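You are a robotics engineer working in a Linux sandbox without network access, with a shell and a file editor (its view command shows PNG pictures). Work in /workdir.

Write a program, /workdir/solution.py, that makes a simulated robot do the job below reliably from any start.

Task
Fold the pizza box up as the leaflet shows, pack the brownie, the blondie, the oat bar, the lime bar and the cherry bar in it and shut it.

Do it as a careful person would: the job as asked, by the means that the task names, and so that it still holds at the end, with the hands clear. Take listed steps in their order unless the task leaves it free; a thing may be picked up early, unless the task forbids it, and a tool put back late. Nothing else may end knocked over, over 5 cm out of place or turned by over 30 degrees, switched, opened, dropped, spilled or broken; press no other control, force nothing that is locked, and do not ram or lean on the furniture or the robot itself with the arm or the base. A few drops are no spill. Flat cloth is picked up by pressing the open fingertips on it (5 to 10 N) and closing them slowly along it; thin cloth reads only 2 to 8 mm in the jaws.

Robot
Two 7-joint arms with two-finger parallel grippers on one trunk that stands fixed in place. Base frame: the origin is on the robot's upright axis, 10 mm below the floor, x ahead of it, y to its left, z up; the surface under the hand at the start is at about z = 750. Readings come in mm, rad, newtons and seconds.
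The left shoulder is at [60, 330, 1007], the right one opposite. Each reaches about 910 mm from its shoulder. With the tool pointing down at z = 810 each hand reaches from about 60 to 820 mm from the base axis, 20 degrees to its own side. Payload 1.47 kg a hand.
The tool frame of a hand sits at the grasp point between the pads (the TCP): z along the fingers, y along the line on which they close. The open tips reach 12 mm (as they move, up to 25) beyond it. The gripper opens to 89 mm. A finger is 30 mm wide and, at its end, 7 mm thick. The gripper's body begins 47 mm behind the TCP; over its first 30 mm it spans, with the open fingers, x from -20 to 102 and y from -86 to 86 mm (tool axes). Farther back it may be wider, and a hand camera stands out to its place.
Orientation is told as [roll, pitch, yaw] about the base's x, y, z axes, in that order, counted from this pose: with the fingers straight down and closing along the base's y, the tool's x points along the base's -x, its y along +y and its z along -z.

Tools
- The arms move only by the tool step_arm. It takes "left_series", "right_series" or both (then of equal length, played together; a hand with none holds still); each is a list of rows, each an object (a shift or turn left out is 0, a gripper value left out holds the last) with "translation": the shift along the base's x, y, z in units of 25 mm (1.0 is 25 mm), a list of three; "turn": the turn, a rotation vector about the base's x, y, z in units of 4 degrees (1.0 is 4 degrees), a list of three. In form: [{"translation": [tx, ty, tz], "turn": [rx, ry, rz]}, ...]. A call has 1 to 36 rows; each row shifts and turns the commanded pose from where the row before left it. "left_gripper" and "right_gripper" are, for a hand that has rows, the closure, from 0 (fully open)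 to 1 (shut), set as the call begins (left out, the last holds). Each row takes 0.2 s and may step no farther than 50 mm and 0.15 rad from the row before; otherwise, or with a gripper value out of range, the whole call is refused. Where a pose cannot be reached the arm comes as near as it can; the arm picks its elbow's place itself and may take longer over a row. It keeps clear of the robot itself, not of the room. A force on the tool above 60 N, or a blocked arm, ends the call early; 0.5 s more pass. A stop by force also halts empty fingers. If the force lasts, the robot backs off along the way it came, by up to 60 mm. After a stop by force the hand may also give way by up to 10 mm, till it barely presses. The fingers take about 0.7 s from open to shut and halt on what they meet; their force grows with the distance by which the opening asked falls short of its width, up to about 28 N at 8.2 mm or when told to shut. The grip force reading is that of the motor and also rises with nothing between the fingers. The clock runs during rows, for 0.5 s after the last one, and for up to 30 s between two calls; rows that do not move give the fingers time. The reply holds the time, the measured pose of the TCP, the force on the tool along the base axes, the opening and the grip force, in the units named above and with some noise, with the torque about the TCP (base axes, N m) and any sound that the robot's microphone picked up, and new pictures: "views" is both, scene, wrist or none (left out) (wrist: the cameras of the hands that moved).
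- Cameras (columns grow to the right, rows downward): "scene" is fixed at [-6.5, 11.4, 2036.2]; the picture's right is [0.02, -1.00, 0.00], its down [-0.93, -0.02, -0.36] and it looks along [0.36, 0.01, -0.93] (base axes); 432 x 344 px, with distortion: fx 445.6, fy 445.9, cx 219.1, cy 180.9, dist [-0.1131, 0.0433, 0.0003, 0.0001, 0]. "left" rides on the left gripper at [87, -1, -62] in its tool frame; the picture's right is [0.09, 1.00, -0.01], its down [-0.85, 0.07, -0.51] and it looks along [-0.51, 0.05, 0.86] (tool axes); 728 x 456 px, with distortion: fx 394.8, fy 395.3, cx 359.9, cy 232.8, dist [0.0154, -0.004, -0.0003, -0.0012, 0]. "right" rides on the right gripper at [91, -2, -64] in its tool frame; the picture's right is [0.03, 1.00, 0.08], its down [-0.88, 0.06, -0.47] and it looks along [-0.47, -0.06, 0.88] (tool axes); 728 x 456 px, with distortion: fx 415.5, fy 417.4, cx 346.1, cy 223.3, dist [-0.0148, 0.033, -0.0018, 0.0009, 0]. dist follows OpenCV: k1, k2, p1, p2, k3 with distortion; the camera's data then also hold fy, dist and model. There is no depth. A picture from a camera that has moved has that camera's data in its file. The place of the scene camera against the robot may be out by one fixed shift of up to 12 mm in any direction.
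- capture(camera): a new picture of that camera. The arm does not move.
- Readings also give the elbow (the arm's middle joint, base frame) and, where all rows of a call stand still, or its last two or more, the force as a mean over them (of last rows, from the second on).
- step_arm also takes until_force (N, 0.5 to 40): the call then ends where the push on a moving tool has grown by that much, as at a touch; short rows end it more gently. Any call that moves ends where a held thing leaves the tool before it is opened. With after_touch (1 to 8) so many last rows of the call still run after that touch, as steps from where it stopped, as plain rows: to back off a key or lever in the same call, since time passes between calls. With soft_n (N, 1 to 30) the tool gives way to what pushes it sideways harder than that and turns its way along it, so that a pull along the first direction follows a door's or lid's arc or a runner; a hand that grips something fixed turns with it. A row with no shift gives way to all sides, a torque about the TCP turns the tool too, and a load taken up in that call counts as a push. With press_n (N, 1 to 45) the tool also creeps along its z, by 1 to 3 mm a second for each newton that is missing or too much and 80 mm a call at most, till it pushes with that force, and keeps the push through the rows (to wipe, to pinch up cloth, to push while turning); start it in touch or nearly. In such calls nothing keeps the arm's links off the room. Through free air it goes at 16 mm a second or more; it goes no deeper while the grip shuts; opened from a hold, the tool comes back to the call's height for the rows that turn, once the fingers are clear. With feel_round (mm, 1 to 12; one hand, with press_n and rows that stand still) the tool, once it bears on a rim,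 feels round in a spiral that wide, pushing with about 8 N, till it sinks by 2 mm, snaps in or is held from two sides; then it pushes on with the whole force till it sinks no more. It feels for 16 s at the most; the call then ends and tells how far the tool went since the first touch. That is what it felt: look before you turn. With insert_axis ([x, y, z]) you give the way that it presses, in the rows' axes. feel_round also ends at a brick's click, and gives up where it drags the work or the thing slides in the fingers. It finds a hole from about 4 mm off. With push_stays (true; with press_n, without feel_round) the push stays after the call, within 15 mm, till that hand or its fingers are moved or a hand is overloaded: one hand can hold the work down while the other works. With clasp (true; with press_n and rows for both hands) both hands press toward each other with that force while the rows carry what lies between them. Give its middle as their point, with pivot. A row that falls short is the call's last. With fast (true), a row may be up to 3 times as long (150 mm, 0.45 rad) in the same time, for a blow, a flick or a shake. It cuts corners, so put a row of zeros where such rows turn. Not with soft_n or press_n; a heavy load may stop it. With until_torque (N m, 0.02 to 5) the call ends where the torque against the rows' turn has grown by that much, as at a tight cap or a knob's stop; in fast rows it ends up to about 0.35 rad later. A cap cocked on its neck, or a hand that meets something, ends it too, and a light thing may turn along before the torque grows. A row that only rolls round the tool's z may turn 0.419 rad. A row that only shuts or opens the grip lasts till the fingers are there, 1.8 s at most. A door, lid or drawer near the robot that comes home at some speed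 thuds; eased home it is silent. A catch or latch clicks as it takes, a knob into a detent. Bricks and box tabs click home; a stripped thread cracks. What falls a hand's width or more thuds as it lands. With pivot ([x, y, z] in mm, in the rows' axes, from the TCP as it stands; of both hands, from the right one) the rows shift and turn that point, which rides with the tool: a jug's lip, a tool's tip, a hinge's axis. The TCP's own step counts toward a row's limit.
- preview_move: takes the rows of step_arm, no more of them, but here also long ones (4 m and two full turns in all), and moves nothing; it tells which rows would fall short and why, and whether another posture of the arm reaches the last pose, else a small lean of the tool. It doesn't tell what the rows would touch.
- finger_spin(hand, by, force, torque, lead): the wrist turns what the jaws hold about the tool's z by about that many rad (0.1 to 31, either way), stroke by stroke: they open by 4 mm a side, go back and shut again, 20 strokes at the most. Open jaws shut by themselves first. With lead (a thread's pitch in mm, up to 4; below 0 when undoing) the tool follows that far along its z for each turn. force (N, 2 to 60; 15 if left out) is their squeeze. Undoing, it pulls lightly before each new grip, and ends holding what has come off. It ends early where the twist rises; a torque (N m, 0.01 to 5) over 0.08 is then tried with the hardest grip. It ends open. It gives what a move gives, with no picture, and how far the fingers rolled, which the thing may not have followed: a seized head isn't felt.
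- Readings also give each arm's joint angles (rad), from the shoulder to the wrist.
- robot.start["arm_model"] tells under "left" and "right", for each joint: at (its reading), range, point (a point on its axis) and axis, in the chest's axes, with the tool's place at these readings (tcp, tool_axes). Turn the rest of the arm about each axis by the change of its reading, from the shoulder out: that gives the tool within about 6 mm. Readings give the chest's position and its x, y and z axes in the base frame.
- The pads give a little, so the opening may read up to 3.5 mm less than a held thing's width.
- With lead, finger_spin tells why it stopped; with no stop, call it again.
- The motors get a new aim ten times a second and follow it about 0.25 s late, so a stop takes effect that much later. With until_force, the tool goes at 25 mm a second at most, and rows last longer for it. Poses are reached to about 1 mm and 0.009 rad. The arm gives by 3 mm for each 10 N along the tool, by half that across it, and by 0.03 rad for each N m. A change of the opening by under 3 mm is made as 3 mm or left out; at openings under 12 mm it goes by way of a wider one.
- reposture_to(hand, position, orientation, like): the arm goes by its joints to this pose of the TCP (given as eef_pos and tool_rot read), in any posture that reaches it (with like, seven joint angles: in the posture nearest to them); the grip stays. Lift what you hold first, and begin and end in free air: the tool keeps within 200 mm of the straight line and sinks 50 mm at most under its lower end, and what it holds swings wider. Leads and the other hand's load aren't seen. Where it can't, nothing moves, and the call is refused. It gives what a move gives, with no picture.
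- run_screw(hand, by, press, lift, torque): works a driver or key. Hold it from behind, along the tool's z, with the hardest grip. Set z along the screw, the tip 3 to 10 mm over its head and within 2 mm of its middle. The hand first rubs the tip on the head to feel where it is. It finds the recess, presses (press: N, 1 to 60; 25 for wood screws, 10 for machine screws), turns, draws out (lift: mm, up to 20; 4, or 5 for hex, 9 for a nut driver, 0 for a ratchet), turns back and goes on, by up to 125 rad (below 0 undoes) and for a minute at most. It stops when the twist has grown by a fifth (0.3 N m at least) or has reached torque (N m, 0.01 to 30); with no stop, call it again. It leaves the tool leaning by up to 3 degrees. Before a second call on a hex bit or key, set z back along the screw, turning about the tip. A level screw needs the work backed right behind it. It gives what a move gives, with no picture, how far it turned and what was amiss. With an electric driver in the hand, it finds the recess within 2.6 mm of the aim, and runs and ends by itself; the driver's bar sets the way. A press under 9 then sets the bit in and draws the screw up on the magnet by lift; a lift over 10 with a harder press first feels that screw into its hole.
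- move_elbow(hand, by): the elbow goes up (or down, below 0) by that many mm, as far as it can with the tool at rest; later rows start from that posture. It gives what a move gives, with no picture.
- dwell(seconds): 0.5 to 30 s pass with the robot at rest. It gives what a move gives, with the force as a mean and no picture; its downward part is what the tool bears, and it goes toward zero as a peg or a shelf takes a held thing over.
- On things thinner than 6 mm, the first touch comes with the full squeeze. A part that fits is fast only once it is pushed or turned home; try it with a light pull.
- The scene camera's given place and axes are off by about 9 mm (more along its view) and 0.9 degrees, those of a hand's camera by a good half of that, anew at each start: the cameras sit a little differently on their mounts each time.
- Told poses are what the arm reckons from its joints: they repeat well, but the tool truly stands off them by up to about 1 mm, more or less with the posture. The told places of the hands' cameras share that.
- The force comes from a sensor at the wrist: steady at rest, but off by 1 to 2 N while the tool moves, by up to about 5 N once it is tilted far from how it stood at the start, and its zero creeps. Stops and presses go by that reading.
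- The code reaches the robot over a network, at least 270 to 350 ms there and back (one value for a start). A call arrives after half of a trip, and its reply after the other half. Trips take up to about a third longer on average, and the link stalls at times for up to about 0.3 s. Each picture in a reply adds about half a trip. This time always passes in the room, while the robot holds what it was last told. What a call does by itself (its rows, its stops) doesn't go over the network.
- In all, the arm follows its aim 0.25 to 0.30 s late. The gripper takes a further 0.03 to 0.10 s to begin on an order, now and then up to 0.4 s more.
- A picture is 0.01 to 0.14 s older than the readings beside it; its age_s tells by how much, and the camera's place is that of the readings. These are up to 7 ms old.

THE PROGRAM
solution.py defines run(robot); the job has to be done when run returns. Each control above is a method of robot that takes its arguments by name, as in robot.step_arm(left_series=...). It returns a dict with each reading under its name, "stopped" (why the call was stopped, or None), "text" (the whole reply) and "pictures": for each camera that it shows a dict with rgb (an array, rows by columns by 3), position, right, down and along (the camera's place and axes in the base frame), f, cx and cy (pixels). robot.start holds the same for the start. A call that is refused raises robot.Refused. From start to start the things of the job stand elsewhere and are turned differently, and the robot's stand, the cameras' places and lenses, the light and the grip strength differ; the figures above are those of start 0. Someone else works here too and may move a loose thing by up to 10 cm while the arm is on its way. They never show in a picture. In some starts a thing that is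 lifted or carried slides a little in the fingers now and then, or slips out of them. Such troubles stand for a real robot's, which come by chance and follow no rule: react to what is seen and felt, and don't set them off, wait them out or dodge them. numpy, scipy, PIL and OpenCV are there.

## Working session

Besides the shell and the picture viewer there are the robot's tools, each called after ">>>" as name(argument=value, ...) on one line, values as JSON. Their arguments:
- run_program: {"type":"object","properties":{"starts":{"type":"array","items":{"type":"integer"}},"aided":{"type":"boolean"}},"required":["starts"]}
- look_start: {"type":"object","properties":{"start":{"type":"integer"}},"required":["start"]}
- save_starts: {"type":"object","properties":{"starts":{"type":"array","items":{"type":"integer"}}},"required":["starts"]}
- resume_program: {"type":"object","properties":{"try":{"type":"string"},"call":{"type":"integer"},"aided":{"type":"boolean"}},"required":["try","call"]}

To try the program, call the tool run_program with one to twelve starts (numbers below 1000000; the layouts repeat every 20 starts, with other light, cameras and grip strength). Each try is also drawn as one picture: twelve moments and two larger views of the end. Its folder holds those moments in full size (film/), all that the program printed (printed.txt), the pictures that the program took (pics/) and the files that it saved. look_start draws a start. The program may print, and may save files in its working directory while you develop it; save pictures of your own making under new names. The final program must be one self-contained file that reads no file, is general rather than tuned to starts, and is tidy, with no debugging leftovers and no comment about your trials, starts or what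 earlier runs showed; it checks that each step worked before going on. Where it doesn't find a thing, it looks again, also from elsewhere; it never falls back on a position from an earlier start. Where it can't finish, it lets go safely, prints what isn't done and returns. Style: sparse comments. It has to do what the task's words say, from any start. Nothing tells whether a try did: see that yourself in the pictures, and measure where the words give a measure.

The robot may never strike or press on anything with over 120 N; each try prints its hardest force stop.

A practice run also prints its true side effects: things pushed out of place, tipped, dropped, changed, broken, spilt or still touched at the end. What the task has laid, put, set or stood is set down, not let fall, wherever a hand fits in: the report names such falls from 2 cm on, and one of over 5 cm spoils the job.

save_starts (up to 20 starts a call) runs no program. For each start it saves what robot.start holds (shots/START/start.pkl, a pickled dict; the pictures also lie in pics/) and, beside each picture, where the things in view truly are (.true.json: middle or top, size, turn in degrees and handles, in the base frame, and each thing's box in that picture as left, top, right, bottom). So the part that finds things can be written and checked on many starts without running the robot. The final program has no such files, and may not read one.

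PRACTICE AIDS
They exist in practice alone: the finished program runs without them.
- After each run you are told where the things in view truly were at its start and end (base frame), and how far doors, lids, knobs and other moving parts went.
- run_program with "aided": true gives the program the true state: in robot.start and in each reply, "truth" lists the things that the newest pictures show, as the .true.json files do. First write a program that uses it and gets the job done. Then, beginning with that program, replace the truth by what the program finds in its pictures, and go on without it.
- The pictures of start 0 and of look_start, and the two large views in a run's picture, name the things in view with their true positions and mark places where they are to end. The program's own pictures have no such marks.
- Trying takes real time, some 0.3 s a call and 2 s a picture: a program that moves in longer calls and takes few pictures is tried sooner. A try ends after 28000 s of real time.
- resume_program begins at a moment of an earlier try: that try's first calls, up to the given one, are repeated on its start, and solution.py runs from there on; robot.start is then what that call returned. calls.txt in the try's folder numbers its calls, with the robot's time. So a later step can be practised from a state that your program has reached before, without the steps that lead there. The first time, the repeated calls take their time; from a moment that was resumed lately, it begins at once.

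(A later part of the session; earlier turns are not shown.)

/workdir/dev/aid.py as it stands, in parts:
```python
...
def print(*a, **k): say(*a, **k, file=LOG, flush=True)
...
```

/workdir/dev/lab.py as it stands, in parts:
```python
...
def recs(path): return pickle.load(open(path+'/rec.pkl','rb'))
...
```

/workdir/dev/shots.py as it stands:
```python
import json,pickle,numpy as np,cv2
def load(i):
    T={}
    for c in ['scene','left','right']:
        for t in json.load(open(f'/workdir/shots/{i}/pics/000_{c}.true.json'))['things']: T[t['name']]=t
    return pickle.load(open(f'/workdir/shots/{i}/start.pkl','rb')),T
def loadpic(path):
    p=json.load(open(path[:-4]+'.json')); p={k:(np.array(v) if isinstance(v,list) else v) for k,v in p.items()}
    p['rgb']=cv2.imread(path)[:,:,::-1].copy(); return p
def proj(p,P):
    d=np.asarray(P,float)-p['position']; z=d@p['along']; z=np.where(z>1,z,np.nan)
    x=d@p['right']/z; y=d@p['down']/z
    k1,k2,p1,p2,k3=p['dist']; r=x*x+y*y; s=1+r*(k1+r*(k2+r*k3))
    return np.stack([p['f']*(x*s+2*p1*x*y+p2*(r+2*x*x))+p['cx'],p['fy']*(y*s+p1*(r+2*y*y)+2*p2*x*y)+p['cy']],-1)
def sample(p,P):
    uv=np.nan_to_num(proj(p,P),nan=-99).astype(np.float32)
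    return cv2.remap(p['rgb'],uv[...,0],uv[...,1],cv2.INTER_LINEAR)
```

```bash
cd /workdir && for s in 12 18 0; do echo "== $s"; sed -n '/^fold_front/,/^raise_back/p' runs/100_start$s/log.txt | cut -c1-220 | sed 's/  */ /g' | head -60; done
```

```text
== 12
fold_front 
 L11 t=319 ok 0.83 moved 3.1 err [ 1.8 -0.8] 0.0 Ls=92 Rs=92
 edge [ -0.2 -206.4 0.2] F[-1 -5 5] [-3.4 52.5 4. ] F[-1 -1 46] 
 loaded [ -0.2 -206.1 0.2] F[ -2 -22 5] [-3.3 52.6 4. ] F[-1 9 45] 
 pry [ 0.3 -189.8 37.6] F[ -1 -11 8] [-3.3 53. 4. ] F[-1 10 45] wt=15 iw=35 
 released [ 0.6 -211.9 14. ] F[0 0 1] [-3.5 52.4 4.2] F[ 0 0 47] wt=2 iw=15 
 raised [ 0.9 -89. 82.8] F[ 1 -1 3] [-3.5 52.5 4.2] F[ 0 0 46] fw=84 wt=12 iw=30 
 raised [ 0.9 -185. 38.7] F[0 0 0] [-3.5 52.5 4.2] F[ 0 0 47] fw=44 wt=4 iw=16 
 raised [ 1.2 -106.2 41.6] F[ 0 -5 0] [-3.5 52.5 4.2] F[ 0 0 46] fw=91 
 over [ 1.1 -102.5 64.6] F[ 1 -3 0] [-3.7 52.7 4. ] F[ 0 0 46] 
 over [ 0.9 -94.2 60.9] F[ 0 -8 8] [-3.7 52.7 4. ] F[ 0 0 46] Lfe=111 Rfe=111 wt=28 iw=29 
 over [ 0.8 -89.5 54.6] F[ 2 -3 9] [-3.7 52.8 4. ] F[ 0 0 46] wt=56 
 over [ 0.9 -88. 50.6] F[ 2 -4 29] [-3.7 52.8 4. ] F[ 0 0 46] Lfe=109 Rfe=110 wt=86 iw=13 
 over [ 0.1 -65.2 52. ] F[ 0 -6 8] [-3.7 52.8 4. ] F[ 0 1 46] Lfe=106 Rfe=106 wt=76 iw=16 
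FAILED Failure('stopped in row 12 (left hand): the force on the tool passed its limit at 66 N (the readings are from after the stop); the commanded pose is n [('fold_front', 1107), ('roll_inner_wall', 1085), ('move', 139
 failed [ 1.4 -59.9 49.9] F[-1 -1 5] [-2.7 54.4 4.6] F[-1 2 4] Lfe=95 Rfe=98 wt=79 iw=20 
fold_front 1
 L13 t=403 ok 0.87 moved 3.5 err [1.3 0.8] 0.1 fw=52 wt=48 iw=16 f:53 b:2 l:-2
 L14 t=420 ok 0.69 moved 2.1 err [2.2 0.8] -0.1 f:52
 L15 t=443 ok 0.64 moved 34.3 err [ 1.7 -2. ] 0.0 fw=41 wt=41 iw=14
 L16 t=446 ok 0.64 moved 0.8 err [ 1.7 -1.4] -0.1 
 raised [ -0.8 -107.5 42.7] F[ 1 -2 0] [-3.3 52.9 4. ] F[ 3 -2 42] fw=89 
 over [ -0.8 -103.1 64.3] F[ 1 -1 1] [-3.3 53. 4. ] F[ 2 -2 42] fw=75 wt=49 
 over [ -2.5 -93.6 57.7] F[1 0 3] [-3.4 53. 4. ] F[ 2 -2 42] fw=79 wt=66 iw=19 
 over [ -2.5 -91.8 52.2] F[ 3 -1 6] [-3.4 53. 4. ] F[ 2 -2 42] wt=79 iw=22 
 over [ -2.5 -91.8 50. ] F[ 0 -5 32] [-3.5 53.1 4. ] F[ 3 -2 42] wt=95 iw=10 
 over [ -2.1 -67.3 51.5] F[ 0 -4 6] [-3.7 53.3 4.1] F[ 2 -1 42] Lfe=103 Rfe=103 fw=91 wt=80 iw=14 
FAILED Failure('stopped in row 12 (left hand): the force on the tool passed its limit at 68 N (the readings are from after the stop); the commanded pose is n [('fold_front', 1107), ('roll_inner_wall', 1085), ('move', 139
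 failed [ -1.6 -66. 50.2] F[-2 -1 7] [-3.5 54.6 4.5] F[-2 3 5] Lfe=94 Rfe=98 fw=89 wt=83 iw=18 
fold_front 2
 L18 t=499 ok 0.83 moved 2.0 err [ 0.9 -1. ] -0.1 fw=53 wt=54 f:53 b:-1 l:1
 L19 t=516 ok 0.64 moved 1.6 err [ 1.1 -0.2] -0.0 f:53
FAILED Failure('stopped in row 4 (right hand): the force on the tool passed its limit at 60 N (the readings are from after the stop); the commanded pose is n [('fold_front', 1106), ('raise_front', 1055), ('hover', 884), 
 failed [ -66. -127.3 82.8] F[ 1 -2 0] [-0.3 52.7 5.6] F[ 1 -1 0] fw=42 
fold_front 3
 L21 t=562 ok 0.86 moved 23.5 err [ 0.7 -0.1] 0.2 f:48 b:2 l:-3
 L22 t=578 ok 0.63 moved 2.0 err [1.1 1.4] -0.1 f:44
 L23 t=599 ok 0.61 moved 13.7 err [ 1.7 -11. ] -0.3 wt=42 iw=12
 L24 t=604 ok 0.63 moved 0.2 err [ 1.7 -11.1] -0.3 
 raised [ -1.2 -106. 40.7] F[ 0 -2 1] [-0.8 65.6 4. ] F[ 0 -1 46] fw=78 
 over [ -2.4 -101.1 62.3] F[ 1 -1 1] [-0.8 65.6 4. ] F[ 0 -1 46] fw=66 wt=55 iw=14 
 over [ -4.9 -91.6 55.4] F[ 2 -1 3] [-0.8 65.6 4. ] F[ 0 0 46] fw=71 wt=76 iw=19 
 over [ -4.8 -90.4 50.2] F[ 1 -2 8] [-0.8 65.7 4. ] F[ 0 0 45] wt=89 iw=21 
 over [ -4.8 -89.8 49.5] F[-2 -9 37] [-0.8 65.7 4.1] F[ 0 -1 45] wt=92 iw=17 
 over [ -4.2 -66.1 50.6] F[ 0 -6 10] [-0.8 65.8 4. ] F[ 0 0 46] Lfe=105 Rfe=106 fw=91 wt=87 iw=14 
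FAILED Failure('stopped in row 10 (left hand): the force on the tool passed its limit at 66 N (the readings are from after the stop); the commanded pose is n [('fold_front', 1107), ('roll_inner_wall', 1085), ('move', 139
 failed [ -0.4 -59.6 50.1] F[ 3 -2 12] [-0.7 67.2 4.4] F[-4 5 10] Lfe=94 Rfe=98 fw=83 wt=82 iw=18 
== 18
fold_front 
 L11 t=316 ok 0.76 moved 1.3 err [ 0.1 -0.4] -0.0 Ls=92 Rs=92
 edge [ 0.7 -207.2 0.3] F[ 1 -6 4] [-2.2 52.6 4. ] F[-1 -1 47] 
 loaded [ 0.6 -207.1 0.3] F[ 0 -20 3] [-2.1 52.7 4. ] F[ 0 8 46] 
 pry [ -0.1 -188.1 36.2] F[ 1 -8 5] [-2.1 52.8 4. ] F[ 0 8 46] wt=13 iw=44 
 released [ 0.5 -213.2 13.6] F[0 0 0] [-2.2 52.6 4. ] F[ 0 0 47] wt=1 iw=20 
 raised [ 1.1 -91. 82.8] F[ 0 -1 2] [-2.1 52.6 4. ] F[-1 -1 48] fw=81 wt=10 iw=38 
 raised [ -0. -186.3 39. ] F[0 0 0] [-2.1 52.6 4. ] F[-1 -1 48] fw=42 wt=1 iw=21 
 raised [ 0.6 -107. 41.2] F[-1 -5 -1] [-2.1 52.7 4. ] F[-1 -1 48] fw=91 
 over [ 0.9 -102.1 64.1] F[ 0 -4 0] [-2.1 52.7 4. ] F[-1 -1 48] wt=4 
 over [ 1.2 -95. 59.8] F[ 2 -9 8] [-2.1 52.8 4. ] F[-1 -1 48] Lfe=112 Rfe=112 wt=27 iw=36 
 over [ 0.9 -91.3 55. ] F[ 2 -4 10] [-2.1 52.8 4. ] F[-1 -1 48] wt=52 
 over [ 1. -89.3 50.7] F[ 1 -5 33] [-2. 52.9 4. ] F[ 0 -1 47] wt=85 iw=13 
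 over [ 0.2 -64.1 51.7] F[ 0 -3 7] [-2.1 52.9 4. ] F[-1 -1 48] Lfe=109 Rfe=109 wt=74 iw=22 
 low [ 0.6 -41.9 3.5] F[1 0 3] [-2.1 53. 4. ] F[ 0 -1 47] Lfe=90 Rfe=90 fw=86 wt=67 iw=76 
 home [ 0.4 -63.3 3.8] F[0 2 0] [-2.2 52.6 4. ] F[ 0 -1 48] fw=90 wt=65 iw=109 
 home [ 1.4 -67.4 3.6] F[0 6 0] [-2.2 52.6 4. ] F[ 0 -1 47] wt=70 
 home [ 1.3 -68.4 3.2] F[ 0 13 0] [-2.2 52.6 4. ] F[ 0 -1 47] 
 L12 t=390 ok 0.60 moved 2.0 err [0.7 1.6] 0.1 fw=53 wt=47 iw=64 f:52
FAILED Failure('the front stands at 52 degrees') [] []
 failed [-2.8 51. 4. ] F[ 1 -1 48] 
fold_front 1
 L14 t=423 ok 0.91 moved 1.8 err [-0.3 0.8] -0.0 f:53 b:2 l:-2
 L15 t=439 ok 0.74 moved 1.7 err [0.4 1.7] 0.0 f:51
 L16 t=462 ok 0.70 moved 3.5 err [-0.4 4.3] 0.1 
 raised [ -1.5 -111.2 37.7] F[ 1 -15 -2] [-2.3 47.8 3.9] F[-2 -1 48] Lfe=111 Rfe=111 fw=91 
FAILED Failure('stopped in row 6 (left hand): the force on the tool passed its limit at 65 N (the readings are from after the stop); the commanded pose is no [('fold_front', 1107), ('roll_inner_wall', 1075), ('move', 139
 failed [ -1.4 -107.9 53.5] F[0 0 0] [-3. 49.4 4.6] F[0 2 3] Lfe=98 Rfe=97 fw=50 wt=49 iw=68 
fold_front 2
 L18 t=500 ok 0.93 moved 2.4 err [-0. 2.1] 0.1 wt=47 iw=64 f:48 b:3 l:-4
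 L19 t=516 ok 0.73 moved 0.9 err [0.5 1.8] 0.1 f:48
 L20 t=539 ok 0.77 moved 3.0 err [-0.2 4.6] 0.1 
 raised [ -0.6 -111.2 39.3] F[ -1 -14 1] [-3. 47.5 4. ] F[-1 0 49] Lfe=111 Rfe=111 fw=91 
FAILED Failure('stopped in row 5 (left hand): the force on the tool passed its limit at 60 N (the readings are from after the stop); the commanded pose is no [('fold_front', 1107), ('roll_inner_wall', 1075), ('move', 139
 failed [ -0.8 -110.3 51.3] F[0 0 1] [-3.5 49.2 4.6] F[-2 3 6] Lfe=98 Rfe=97 fw=48 wt=51 iw=69 
fold_front 3
 L22 t=576 ok 0.92 moved 3.0 err [-0.1 0.9] 0.2 wt=47 iw=64 f:47 b:-1 l:2
 L23 t=593 ok 0.76 moved 1.1 err [0.4 0.3] 0.0 f:48
 L24 t=615 ok 0.75 moved 2.9 err [-0.1 2.8] 0.0 
 raised [ -1.2 -110.1 40. ] F[-1 -9 1] [-2.6 49.4 3.9] F[ 0 1 48] Rfe=99 fw=91 
 over [ -1.8 -102.5 62.8] F[ 0 -1 0] [-2.7 49.7 3.9] F[ 0 1 49] Rfe=97 fw=53 
 over [ -4. -91.8 54.7] F[ 0 -1 1] [-2.7 49.7 3.9] F[ 0 1 49] fw=55 wt=50 iw=67 
 over [ -4.8 -91.3 50.5] F[-2 -2 8] [-2.7 49.7 3.9] F[ 0 1 49] iw=71 
 over [ -5. -90.1 49.7] F[-5 -5 36] [-2.7 49.7 3.9] F[ 0 1 48] Lfe=103 Rfe=102 fw=57 wt=44 iw=79 
 over [ -2.3 -68.3 50.4] F[ 0 -5 8] [-2.6 49.7 3.9] F[ 0 1 49] 
FAILED Failure('stopped in row 12 (right hand): the force on the tool passed its limit at 67 N (the readings are from after the stop); the commanded pose is [('fold_front', 1107), ('roll_inner_wall', 1085), ('move', 139
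 failed [ -1.3 -65.9 50.2] F[-3 -1 6] [-2.2 51.8 4.4] F[-1 2 4] 
== 0
fold_front 
 L11 t=307 ok 0.72 moved 0.7 err [-0.3 -0.2] 0.0 Ls=92 Rs=92
 edge [ -0.9 -206.8 0.4] F[ 0 -5 2] [-3. 51.5 3.7] F[-1 -2 46] 
 loaded [ -0.9 -206.7 0.5] F[ -1 -21 5] [-2.9 51.5 3.7] F[-1 8 46] 
 pry [ 0.1 -188.9 37.9] F[-2 -7 4] [-2.9 51.7 3.7] F[-1 8 47] wt=15 iw=39 
 released [ -0.8 -212.4 14.6] F[0 0 0] [-3.1 51.5 3.7] F[-1 -3 47] wt=0 iw=18 
 raised [ -0.7 -89.9 82.1] F[-1 -1 2] [-3. 51.5 3.7] F[-1 -3 46] fw=86 wt=8 iw=30 
 raised [ -0.3 -185.4 39.6] F[0 0 0] [-3. 51.6 3.7] F[-1 -3 46] fw=45 wt=1 iw=18 
 raised [ 0. -107.2 42. ] F[ 1 -5 -1] [-3. 51.6 3.7] F[-1 -3 46] fw=91 
 over [ -0.2 -102.7 65. ] F[ 0 -3 0] [-2.9 51.6 3.7] F[-1 -3 47] wt=4 
 over [ -0.1 -94.3 60.5] F[ 1 -8 8] [-3. 51.7 3.7] F[-1 -2 46] Lfe=111 Rfe=111 wt=28 iw=33 
 over [ -0.4 -90.2 54.9] F[ 1 -2 10] [-3. 51.7 3.7] F[-1 -2 46] wt=53 
 over [ -0.4 -88.3 50.8] F[ 1 -2 29] [-2.9 51.8 3.7] F[-1 -2 46] Lfe=109 Rfe=108 wt=86 iw=14 
 over [ -1. -64.8 53. ] F[ 0 -3 5] [-3. 51.8 3.7] F[-1 -2 46] Lfe=105 Rfe=104 wt=71 iw=18 
 low [ -0.2 -41.4 3.4] F[0 3 2] [-2.9 51.8 3.7] F[-1 -2 46] Lfe=90 Rfe=90 fw=88 wt=92 iw=52 
 home [ -0.8 -53.1 5.8] F[ 0 22 -7] [-3.1 51.5 3.9] F[-1 -3 47] iw=68 
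 home [ -0.8 -56.4 5.2] F[-3 21 6] [-3.1 51.5 3.8] F[-1 -4 46] wt=85 iw=80 
 home [ -1.1 -58.5 5.4] F[-2 24 5] [-3.1 51.5 3.8] F[ 0 -4 45] wt=80 iw=88 
 home [ -1. -60.8 5.2] F[-2 25 6] [-3.1 51.5 4. ] F[-1 -5 46] wt=75 iw=96 
 home [ -1. -66.9 4.6] F[-3 21 8] [-3.1 51.5 4. ] F[ 0 -5 45] fw=90 wt=70 iw=109 
 home [ -1. -68.7 4.2] F[-1 27 2] [-3.1 51.5 4. ] F[ 0 -6 46] wt=72 
 home [ -1. -68.7 4.2] F[-1 37 1] [-3.1 51.5 3.7] F[ 0 -7 45] 
 L12 t=388 ok 0.38 moved 1.7 err [-0.8 -0.8] 0.1 wt=75 iw=104 f:92
 latched [ -0.6 -88.1 50.4] F[ 0 0 28] [-2.9 53.5 3.7] F[ 0 -5 44] wt=90 ['heard: click, click']
 L13 t=403 ok 0.46 moved 1.8 err [-0.3 0.2] 0.1 iw=89 f:89
raise_back 
```

```bash
cd /workdir && for s in 19 9; do echo "== $s"; sed -n '/^pack_bar/,$p' runs/100_start$s/log.txt | cut -c1-170 | sed 's/  */ /g' | grep -v '^pack_bar *$' | head -48; done; cat dev/t_acc.py
```

```text
== 19
 hover [ 253.2 -213.9 12. ] q 0.89 ('blondie', array([-1.2, -1. ]), 0, array([-0.9, -1. ]))
 grip 0.5 0.4 grip -1.3 2.8 L24 t=713 ok 0.40 moved 6.1 err [-0.3 -0.5] 0.3 
 set [-30.2 -0.2 10.3] F[0 0 0] ELBOW 407 
 packed [-31.3 0.7 3. ] q 0.50 ('blondie', array([-0.2, 0.5]), 0, array([-0. , 0.4]))
 hover [309.7 139.9 12. ] q 0.84 ('lime bar', array([ 0.7, -0.3]), 0, array([-0.8, -1.9]))
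 grip 0.5 0.8 grip -1.1 2.0 grip -1.9 3.9 L28 t=773 ok 0.33 moved 301.3 err [-224.3 -180.8] -2.1 
 set [-30.5 -54.1 11.2] F[0 0 0] 
 packed [-36.5 -53.5 3. ] q 0.09 ('lime bar', array([-29.4, -5.5]), 8, array([ 1.6, -1. ]))
FAILED Failure('the bar is not to be seen in its place') [] []
 failed 
pack_bar 1
 L31 t=810 ok 0.58 moved 307.7 err [ 0.7 16.2] 0.1 f:68 b:107 l:71
 hover [-65.5 -23.4 3. ] q 0.40 ('blondie', array([-32.9, -9.4]), -1, array([2.1, 1.3]))
FAILED Failure('the bar is no longer where it was seen') [] []
 failed [-70.5 -19.8 75.9] F[1 0 0] ELBOW 366 
pack_bar 2
 L35 t=851 ok 0.83 moved 16.7 err [-0.8 0.1] 0.3 f:89 b:7 l:8
 hover [-62.3 5.2 3. ] q 0.14 ('blondie', array([-32.2, 2.8]), -35, array([1.7, 1. ]))
FAILED Failure('the bar is no longer where it was seen') [] []
 failed [-70. -1. 69.7] F[1 0 0] ELBOW 373 
pack_bar 3
 L39 t=894 ok 0.71 moved 1.4 err [-0. -0.1] 0.4 f:90 b:7 l:8
 hover [-71.1 -5.8 3. ] q 0.18 ('blondie', array([-39.1, -9.3]), 22, array([1.2, 1. ]))
FAILED Failure('the bar is no longer where it was seen') [] []
 failed [-68.2 -3. 69.5] F[1 0 0] ELBOW 373 
== 9
 hover [224.7 -17. 12. ] q 0.89 ('brownie', array([ 0.1, -0.3]), 1, array([-2.6, -2.8]))
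 grip 0.5 0.5 grip -1.2 1.6 grip -2.3 4.1 set [225.2 -16.4 17.3] F[-1 0 2] ELBOW 466 
FAILED Failure('stopped in row 8 (right hand): the held thing left the tool; the commanded pose is now the measured one') [('pack_bar', 1416), ('carry_in', 1393), ('move'
 failed ELBOW 466 
pack_bar 1
 L25 t=743 ok 0.84 moved 1.7 err [ 0.8 -0.4] -0.1 f:91 b:9 l:7
 hover [226. -14.7 12. ] q 0.89 ('brownie', array([ 0.2, -0.3]), 1, array([-2.3, -3.2]))
 grip 0.5 0.4 grip -1.3 1.7 grip -2.3 3.0 L28 t=791 ok 0.66 moved 2.2 err [1.5 0.7] 0.4 
 set [-30.4 0.2 7.6] F[0 0 1] ELBOW 454 
 packed [-30.6 -1. 3. ] q 0.65 ('brownie', array([0.3, 1.4]), 0, array([-2.5, -2.7]))
 hover [262.1 267.7 12. ] q 0.72 ('cherry bar', array([0.5, 3. ]), 0, array([-1.1, -2. ]))
 grip 0.5 0.4 grip -1.3 4.4 L32 t=845 ok 0.43 moved 2.3 err [1.1 0.8] 0.5 
 set [-30.5 -53.8 8.2] F[1 0 2] 
 packed [-30.1 -54. 3. ] q 0.61 ('cherry bar', array([0.5, 1.4]), 1, array([-1. , -2.1]))
 hover [258.4 191.1 12. ] q 0.68 ('lime bar', array([0.2, 2.4]), 0, array([-1.2, -1.9]))
 grip 0.5 0.1 grip -1.3 5.5 L36 t=894 ok 0.56 moved 1.3 err [ 0.9 -0.4] 0.3 
 set [-31.4 52.7 8.4] F[0 1 2] 
 packed [-32.6 52. 3. ] q 0.62 ('lime bar', array([-1.3, 1.3]), 1, array([-2.4, 2.3]))
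 hover [230.5 128.3 12. ] q 0.74 ('oat bar', array([-0.7, -0.3]), 2, array([-2.9, -0.9]))
 grip 0.5 5.0 L40 t=946 ok 0.42 moved 3.3 err [1.2 2.5] 0.3 
 set [ 30.9 -31.3 8.2] F[0 0 1] 
 packed [ 30.8 -31.2 3. ] q 0.48 ('oat bar', array([0.6, 2.1]), 0, array([-2.6, -1. ]))
 hover [236.6 53.2 12. ] q 0.80 ('blondie', array([ 0.7, -0.2]), 0, array([-0.2, -2.2]))
 grip 0.5 0.7 grip -1.1 1.0 grip -2.6 17.9 set [237.1 54.1 21.1] F[0 1 0] ELBOW 467 
FAILED Failure('stopped in row 1 (right hand): the held thing left the tool; the commanded pose is now the measured one') [('pack_bar', 1416), ('carry_in', 1391), ('move'
 failed ELBOW 467 
pack_bar 1
 L45 t=1025 ok 0.83 moved 0.2 err [-0. -0.5] 0.6 f:90 b:9 l:7
 hover [237.5 55.1 12. ] q 0.70 ('blondie', array([0.7, 1.7]), 0, array([-2.3, 0.1]))
 grip 0.5 1.2 grip -0.8 0.5 grip -2.6 4.0 L48 t=1069 ok 0.64 moved 10.0 err [0.8 8.8] -0.1 
 set [31.3 31.2 8.4] F[0 1 3] ELBOW 453 
 packed [31.6 32.4 3. ] q 0.75 ('blondie', array([0.9, 1.7]), 0, array([-1.1, 1.5]))
shut_lid 
 L50 t=1098 ok 0.68 moved 7.7 err [1.6 1.5] 0.1 b:1 l:15
 under [ -2.5 -98.8 47.4] F[-1 1 21] [ 0.5 313.4 27.2] F[ 0 0 -1] 
 lid 50 [ -2.5 -98.9 47.4] F[-1 1 21] bw=91 lid=48 
 ridge [ -0.1 -107.2 25.1] F[0 1 0] [ 1.1 87.4 52.3] F[-4 -1 42] Lbe=91 Rbe=91 bw=86 lid=78 
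 half [ -0.2 -106.2 60.7] F[ 0 -1 0] [ 1.5 87.7 52.3] F[-3 0 42] Lbe=89 Rbe=89 fl=76 
 in [ -0.3 -93.7 54.9] F[ 0 -2 0] [ 1.6 87.9 52.3] F[-3 0 41] fl=96 
 gape 6 [ -1.1 -94.4 53.8] F[ 0 -2 0] [ 1.7 86.4 51. ] F[ 0 2 40] lid=87 fl=90 
 away [ 1.6 86.2 50.8] F[ 1 0 38] lid=89 
 home [ 1.9 84.1 50.4] F[ 3 1 40] bw=89 lid=93 fl=87 
 off [ 1.1 86.9 68.7] F[0 0 0] fl=85 
 L51 t=1172 ok 0.71 moved 1.9 err [ 2.6 -0.9] -0.1 b:85 l:98
exec(open('/workdir/dev/t_gauge.py').read().split("def one")[0])
EXTRA=eval(os.environ.get('EXTRA','{}'))
def one(x):
    run,i,r,G,folds=x; views=views_of(r); t0=time.time()
    free=list(r['free'])
    if 'back' in free and 'lid' not in free and os.environ.get('LID'): free.append('lid')
    F,f,ok=track_box(views,Frame(*r['box']),r['folds'],free)
    lidish=r['stage'] in ('crease_wings','crease_back','raise_back','fold_flap','fold_wings')
    c=lifted(rectangle(-85,85,*((200,313) if lidish else (-90,90))),0)
    e=np.abs(G.local(F.world(c))-c).max(0)[:2]
    return run,i,r['stage'],ok,e,time.time()-t0
L=[x for run in sys.argv[1:] for x in looks(run) if x[2]['stage']!='slide_blank']
with Pool(2) as p: R=p.map(one,L)
for st in dict.fromkeys(r[2] for r in R):
    Q=[r for r in R if r[2]==st]; ok=np.array([r[3] for r in Q]); e=np.array([r[4] for r in Q])
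    print('%-16s n=%d ok %.2f/%.2f err mean %s max %s t %.1f'%(st,len(Q),ok.min(),ok.mean(),e.mean(0),e.max(0),max(r[5] for r in Q)), [(r[0][:3]+r[0][9:],r[1]) for r in Q if r[4].max()>3.5])
```

```bash
cd /workdir && cat > /tmp/e.py <<'E'
exec(open('/workdir/dev/lab.py').read())
np.set_printoptions(precision=2)
for s in (5,9):
    R=recs(f'/workdir/runs/100_start{s}')
    print(s)
    for i,r in enumerate(R):
        x=r['shots'][0][1]
        if s==9 or r['stage'] in('pack_bar','shut_lid'): print(i,r['stage'][:8],np.int32(x['left_eef_pos']),np.int32(x['left_elbow']),np.array(x['left_joint angles'])[:4])
E
python3 /tmp/e.py | sed 's/  */ /g' | head -90; grep -n "wall" runs/100_start5/*.txt | cut -c1-250 | head
```

```text
5
32 pack_bar [ 379 235 1042] [ 24 425 1287] [ 0.95 -0.49 -0.54 2.2 ]
33 pack_bar [ 400 60 1100] [ 104 299 1300] [ 1.08 0. -0.48 1.63]
34 pack_bar [ 449 149 1049] [ 91 332 1303] [ 0.99 -0.1 -0.55 1.88]
35 pack_bar [ 391 299 1045] [ 11 418 1286] [ 0.79 -0.48 -0.55 2.18]
36 pack_bar [ 400 280 1099] [ 33 335 1302] [ 0.14 -0.27 -0.02 1.91]
37 pack_bar [ 330 320 1050] [ -67 372 1273] [ 0.26 -0.64 -0.16 2.34]
38 pack_bar [ 379 340 1049] [ -20 373 1291] [ 0.33 -0.48 -0.28 2.22]
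39 pack_bar [ 379 340 1049] [ -20 373 1291] [ 0.33 -0.48 -0.28 2.22]
40 pack_bar [ 379 340 1049] [ -20 373 1291] [ 0.33 -0.47 -0.28 2.22]
41 pack_bar [ 379 237 1050] [ -2 366 1295] [ 0.42 -0.42 -0.13 2.19]
42 pack_bar [ 380 337 1050] [ -19 373 1291] [ 0.34 -0.47 -0.29 2.21]
43 pack_bar [ 380 337 1050] [ -19 373 1291] [ 0.34 -0.47 -0.29 2.21]
44 pack_bar [ 380 337 1050] [ -19 373 1291] [ 0.34 -0.47 -0.29 2.21]
45 pack_bar [ 380 240 1050] [ -1 367 1296] [ 0.43 -0.42 -0.14 2.19]
46 pack_bar [610 66 838] [ 255 251 1217] [0.36 0.61 0.12 1.57]
47 pack_bar [357 48 834] [ 103 290 1298] [0.45 0.02 0.31 2.44]
48 pack_bar [359 46 895] [ 71 306 1304] [ 0.44 -0.1 0.31 2.37]
49 pack_bar [ 379 238 1051] [ 2 379 1294] [ 0.55 -0.43 -0.23 2.19]
50 pack_bar [624 137 837] [ 251 268 1227] [0.3 0.56 0.04 1.65]
51 pack_bar [436 -23 834] [ 180 248 1267] [0.51 0.34 0.26 2.02]
52 pack_bar [437 -24 896] [ 158 261 1280] [0.49 0.24 0.28 1.96]
53 pack_bar [ 381 238 1050] [ -2 360 1296] [ 0.38 -0.41 -0.1 2.18]
54 pack_bar [ 380 338 1050] [ -19 369 1291] [ 0.3 -0.47 -0.26 2.21]
55 pack_bar [ 380 338 1050] [ -19 369 1291] [ 0.3 -0.47 -0.26 2.21]
56 pack_bar [ 380 338 1050] [ -19 369 1291] [ 0.3 -0.47 -0.26 2.21]
57 shut_lid [328 358 882] [ -64 315 1276] [-0.12 -0.61 0.01 2.84]
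58 shut_lid [ 451 143 1012] [ 67 324 1305] [ 0.39 -0.15 0.05 2.07]
9
0 survey [ 330 170 1100] [ 5 358 1297] [ 0.47 -0.39 -0.01 2.02]
1 survey [ 403 100 1059] [ 24 327 1302] [ 0.27 -0.29 0.22 2.08]
2 survey [ 451 50 1019] [ 77 303 1303] [ 0.15 -0.09 0.48 2. ]
3 survey [403 99 929] [ 56 303 1303] [ 0.05 -0.16 0.53 2.31]
4 slide_bl [308 160 863] [ 4 378 1294] [ 0.67 -0.43 -0.07 2.78]
5 slide_bl [389 287 863] [ 26 367 1300] [ 0.47 -0.33 -0.35 2.68]
6 fold_sid [530 -92 863] [ 223 184 1207] [0.73 0.65 0.01 1.42]
7 fold_sid [531 -90 865] [ 224 186 1210] [0.72 0.64 0.02 1.44]
8 fold_sid [528 -88 893] [ 217 191 1219] [0.72 0.6 0.01 1.42]
9 fold_ear [438 114 903] [ 97 312 1301] [ 0.73 -0.04 -0.22 2.28]
10 fold_ear [377 44 903] [ 87 308 1303] [ 0.85 -0.07 -0.12 2.31]
11 fold_fro [373 -24 777] [ 148 227 1271] [ 0.88 0.29 -0.05 2.32]
12 fold_fro [372 -27 777] [ 147 228 1272] [ 0.87 0.29 -0.04 2.32]
13 fold_fro [373 49 903] [ 82 313 1303] [ 0.84 -0.08 -0.11 2.33]
14 raise_ba [514 158 863] [ 158 294 1285] [0.35 0.18 0.01 2.13]
15 raise_ba [514 157 862] [ 159 293 1285] [0.35 0.19 0.01 2.13]
16 raise_ba [480 240 861] [ 117 317 1299] [ 0.32 0.02 -0.11 2.34]
17 raise_ba [373 308 892] [ -18 321 1294] [-0.04 -0.45 0.11 2.69]
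18 fold_fla [372 301 901] [ -24 308 1291] [-0.12 -0.47 0.21 2.68]
19 fold_fla [514 156 892] [ 149 301 1289] [0.25 0.14 0.12 2.09]
20 fold_win [513 153 913] [ 140 303 1292] [0.25 0.11 0.13 2.07]
21 fold_win [370 42 903] [ 80 305 1303] [ 0.56 -0.07 0.19 2.32]
22 pack_bar [ 382 239 1051] [ 32 439 1282] [ 1.05 -0.53 -0.62 2.17]
23 pack_bar [ 381 338 1052] [ 2 466 1265] [ 0.94 -0.65 -0.71 2.19]
24 pack_bar [ 381 338 1052] [ 2 466 1265] [ 0.94 -0.65 -0.71 2.19]
25 pack_bar [ 400 60 1100] [ 104 298 1300] [ 1.16 0. -0.56 1.63]
26 pack_bar [ 450 150 1049] [ 91 336 1302] [ 1.06 -0.11 -0.62 1.89]
27 pack_bar [ 379 340 1049] [ -3 454 1269] [ 0.86 -0.62 -0.66 2.2 ]
28 pack_bar [ 379 340 1049] [ -3 454 1269] [ 0.86 -0.62 -0.66 2.2 ]
29 pack_bar [ 379 340 1049] [ -3 454 1269] [ 0.86 -0.62 -0.66 2.2 ]
30 pack_bar [ 379 239 1049] [ 22 428 1285] [ 0.95 -0.5 -0.54 2.19]
31 pack_bar [626 184 847] [ 232 240 1232] [ 0.59 0.55 -0.4 1.7 ]
32 pack_bar [ 344 -142 846] [ 120 173 1253] [ 1.29 0.42 -0.29 1.86]
33 pack_bar [ 344 -142 905] [ 113 194 1266] [ 1.3 0.34 -0.31 1.8 ]
34 pack_bar [ 379 239 1049] [ 39 460 1273] [ 1.16 -0.58 -0.69 2.18]
35 pack_bar [627 107 847] [ 229 196 1211] [ 0.79 0.66 -0.53 1.56]
36 pack_bar [340 -37 846] [ 98 241 1289] [ 1.44 0.16 -0.53 2.24]
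37 pack_bar [340 -37 906] [ 95 273 1296] [ 1.39 0.05 -0.48 2.17]
38 pack_bar [ 380 239 1049] [ 78 506 1246] [ 1.45 -0.74 -0.85 2.16]
39 pack_bar [601 45 848] [ 211 169 1207] [ 0.94 0.68 -0.6 1.55]
40 pack_bar [ 405 -118 845] [ 146 173 1246] [ 1.14 0.47 -0.26 1.79]
41 pack_bar [ 405 -118 905] [ 138 192 1258] [ 1.15 0.39 -0.27 1.72]
42 pack_bar [ 380 239 1050] [ 28 438 1282] [ 1.02 -0.52 -0.59 2.18]
43 pack_bar [ 379 339 1050] [ 0 467 1263] [ 0.93 -0.65 -0.7 2.2 ]
44 pack_bar [ 380 339 1050] [ 0 467 1263] [ 0.93 -0.65 -0.7 2.2 ]
45 pack_bar [ 400 60 1100] [ 104 299 1299] [ 1.16 0. -0.56 1.63]
46 pack_bar [ 449 149 1050] [ 91 336 1303] [ 1.06 -0.12 -0.61 1.89]
47 pack_bar [ 379 340 1050] [ -4 453 1269] [ 0.86 -0.62 -0.66 2.2 ]
48 pack_bar [ 379 340 1050] [ -4 453 1269] [ 0.86 -0.62 -0.66 2.2 ]
49 pack_bar [ 379 340 1050] [ -4 453 1269] [ 0.86 -0.62 -0.66 2.2 ]
50 shut_lid [364 287 891] [ -22 345 1291] [ 0.16 -0.46 -0.03 2.71]
51 shut_lid [ 452 46 1025] [ 107 296 1298] [0.57 0.02 0.05 1.85]
runs/100_start5/log.txt:37:FAILED Failure('stopped in row 15 (right hand): the force on the tool passed its limit at 65 N (the readings are from after the stop); the commanded pose is  [('fold_front', 1107), ('roll_inner_wall', 1085), ('move', 139)] 
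```

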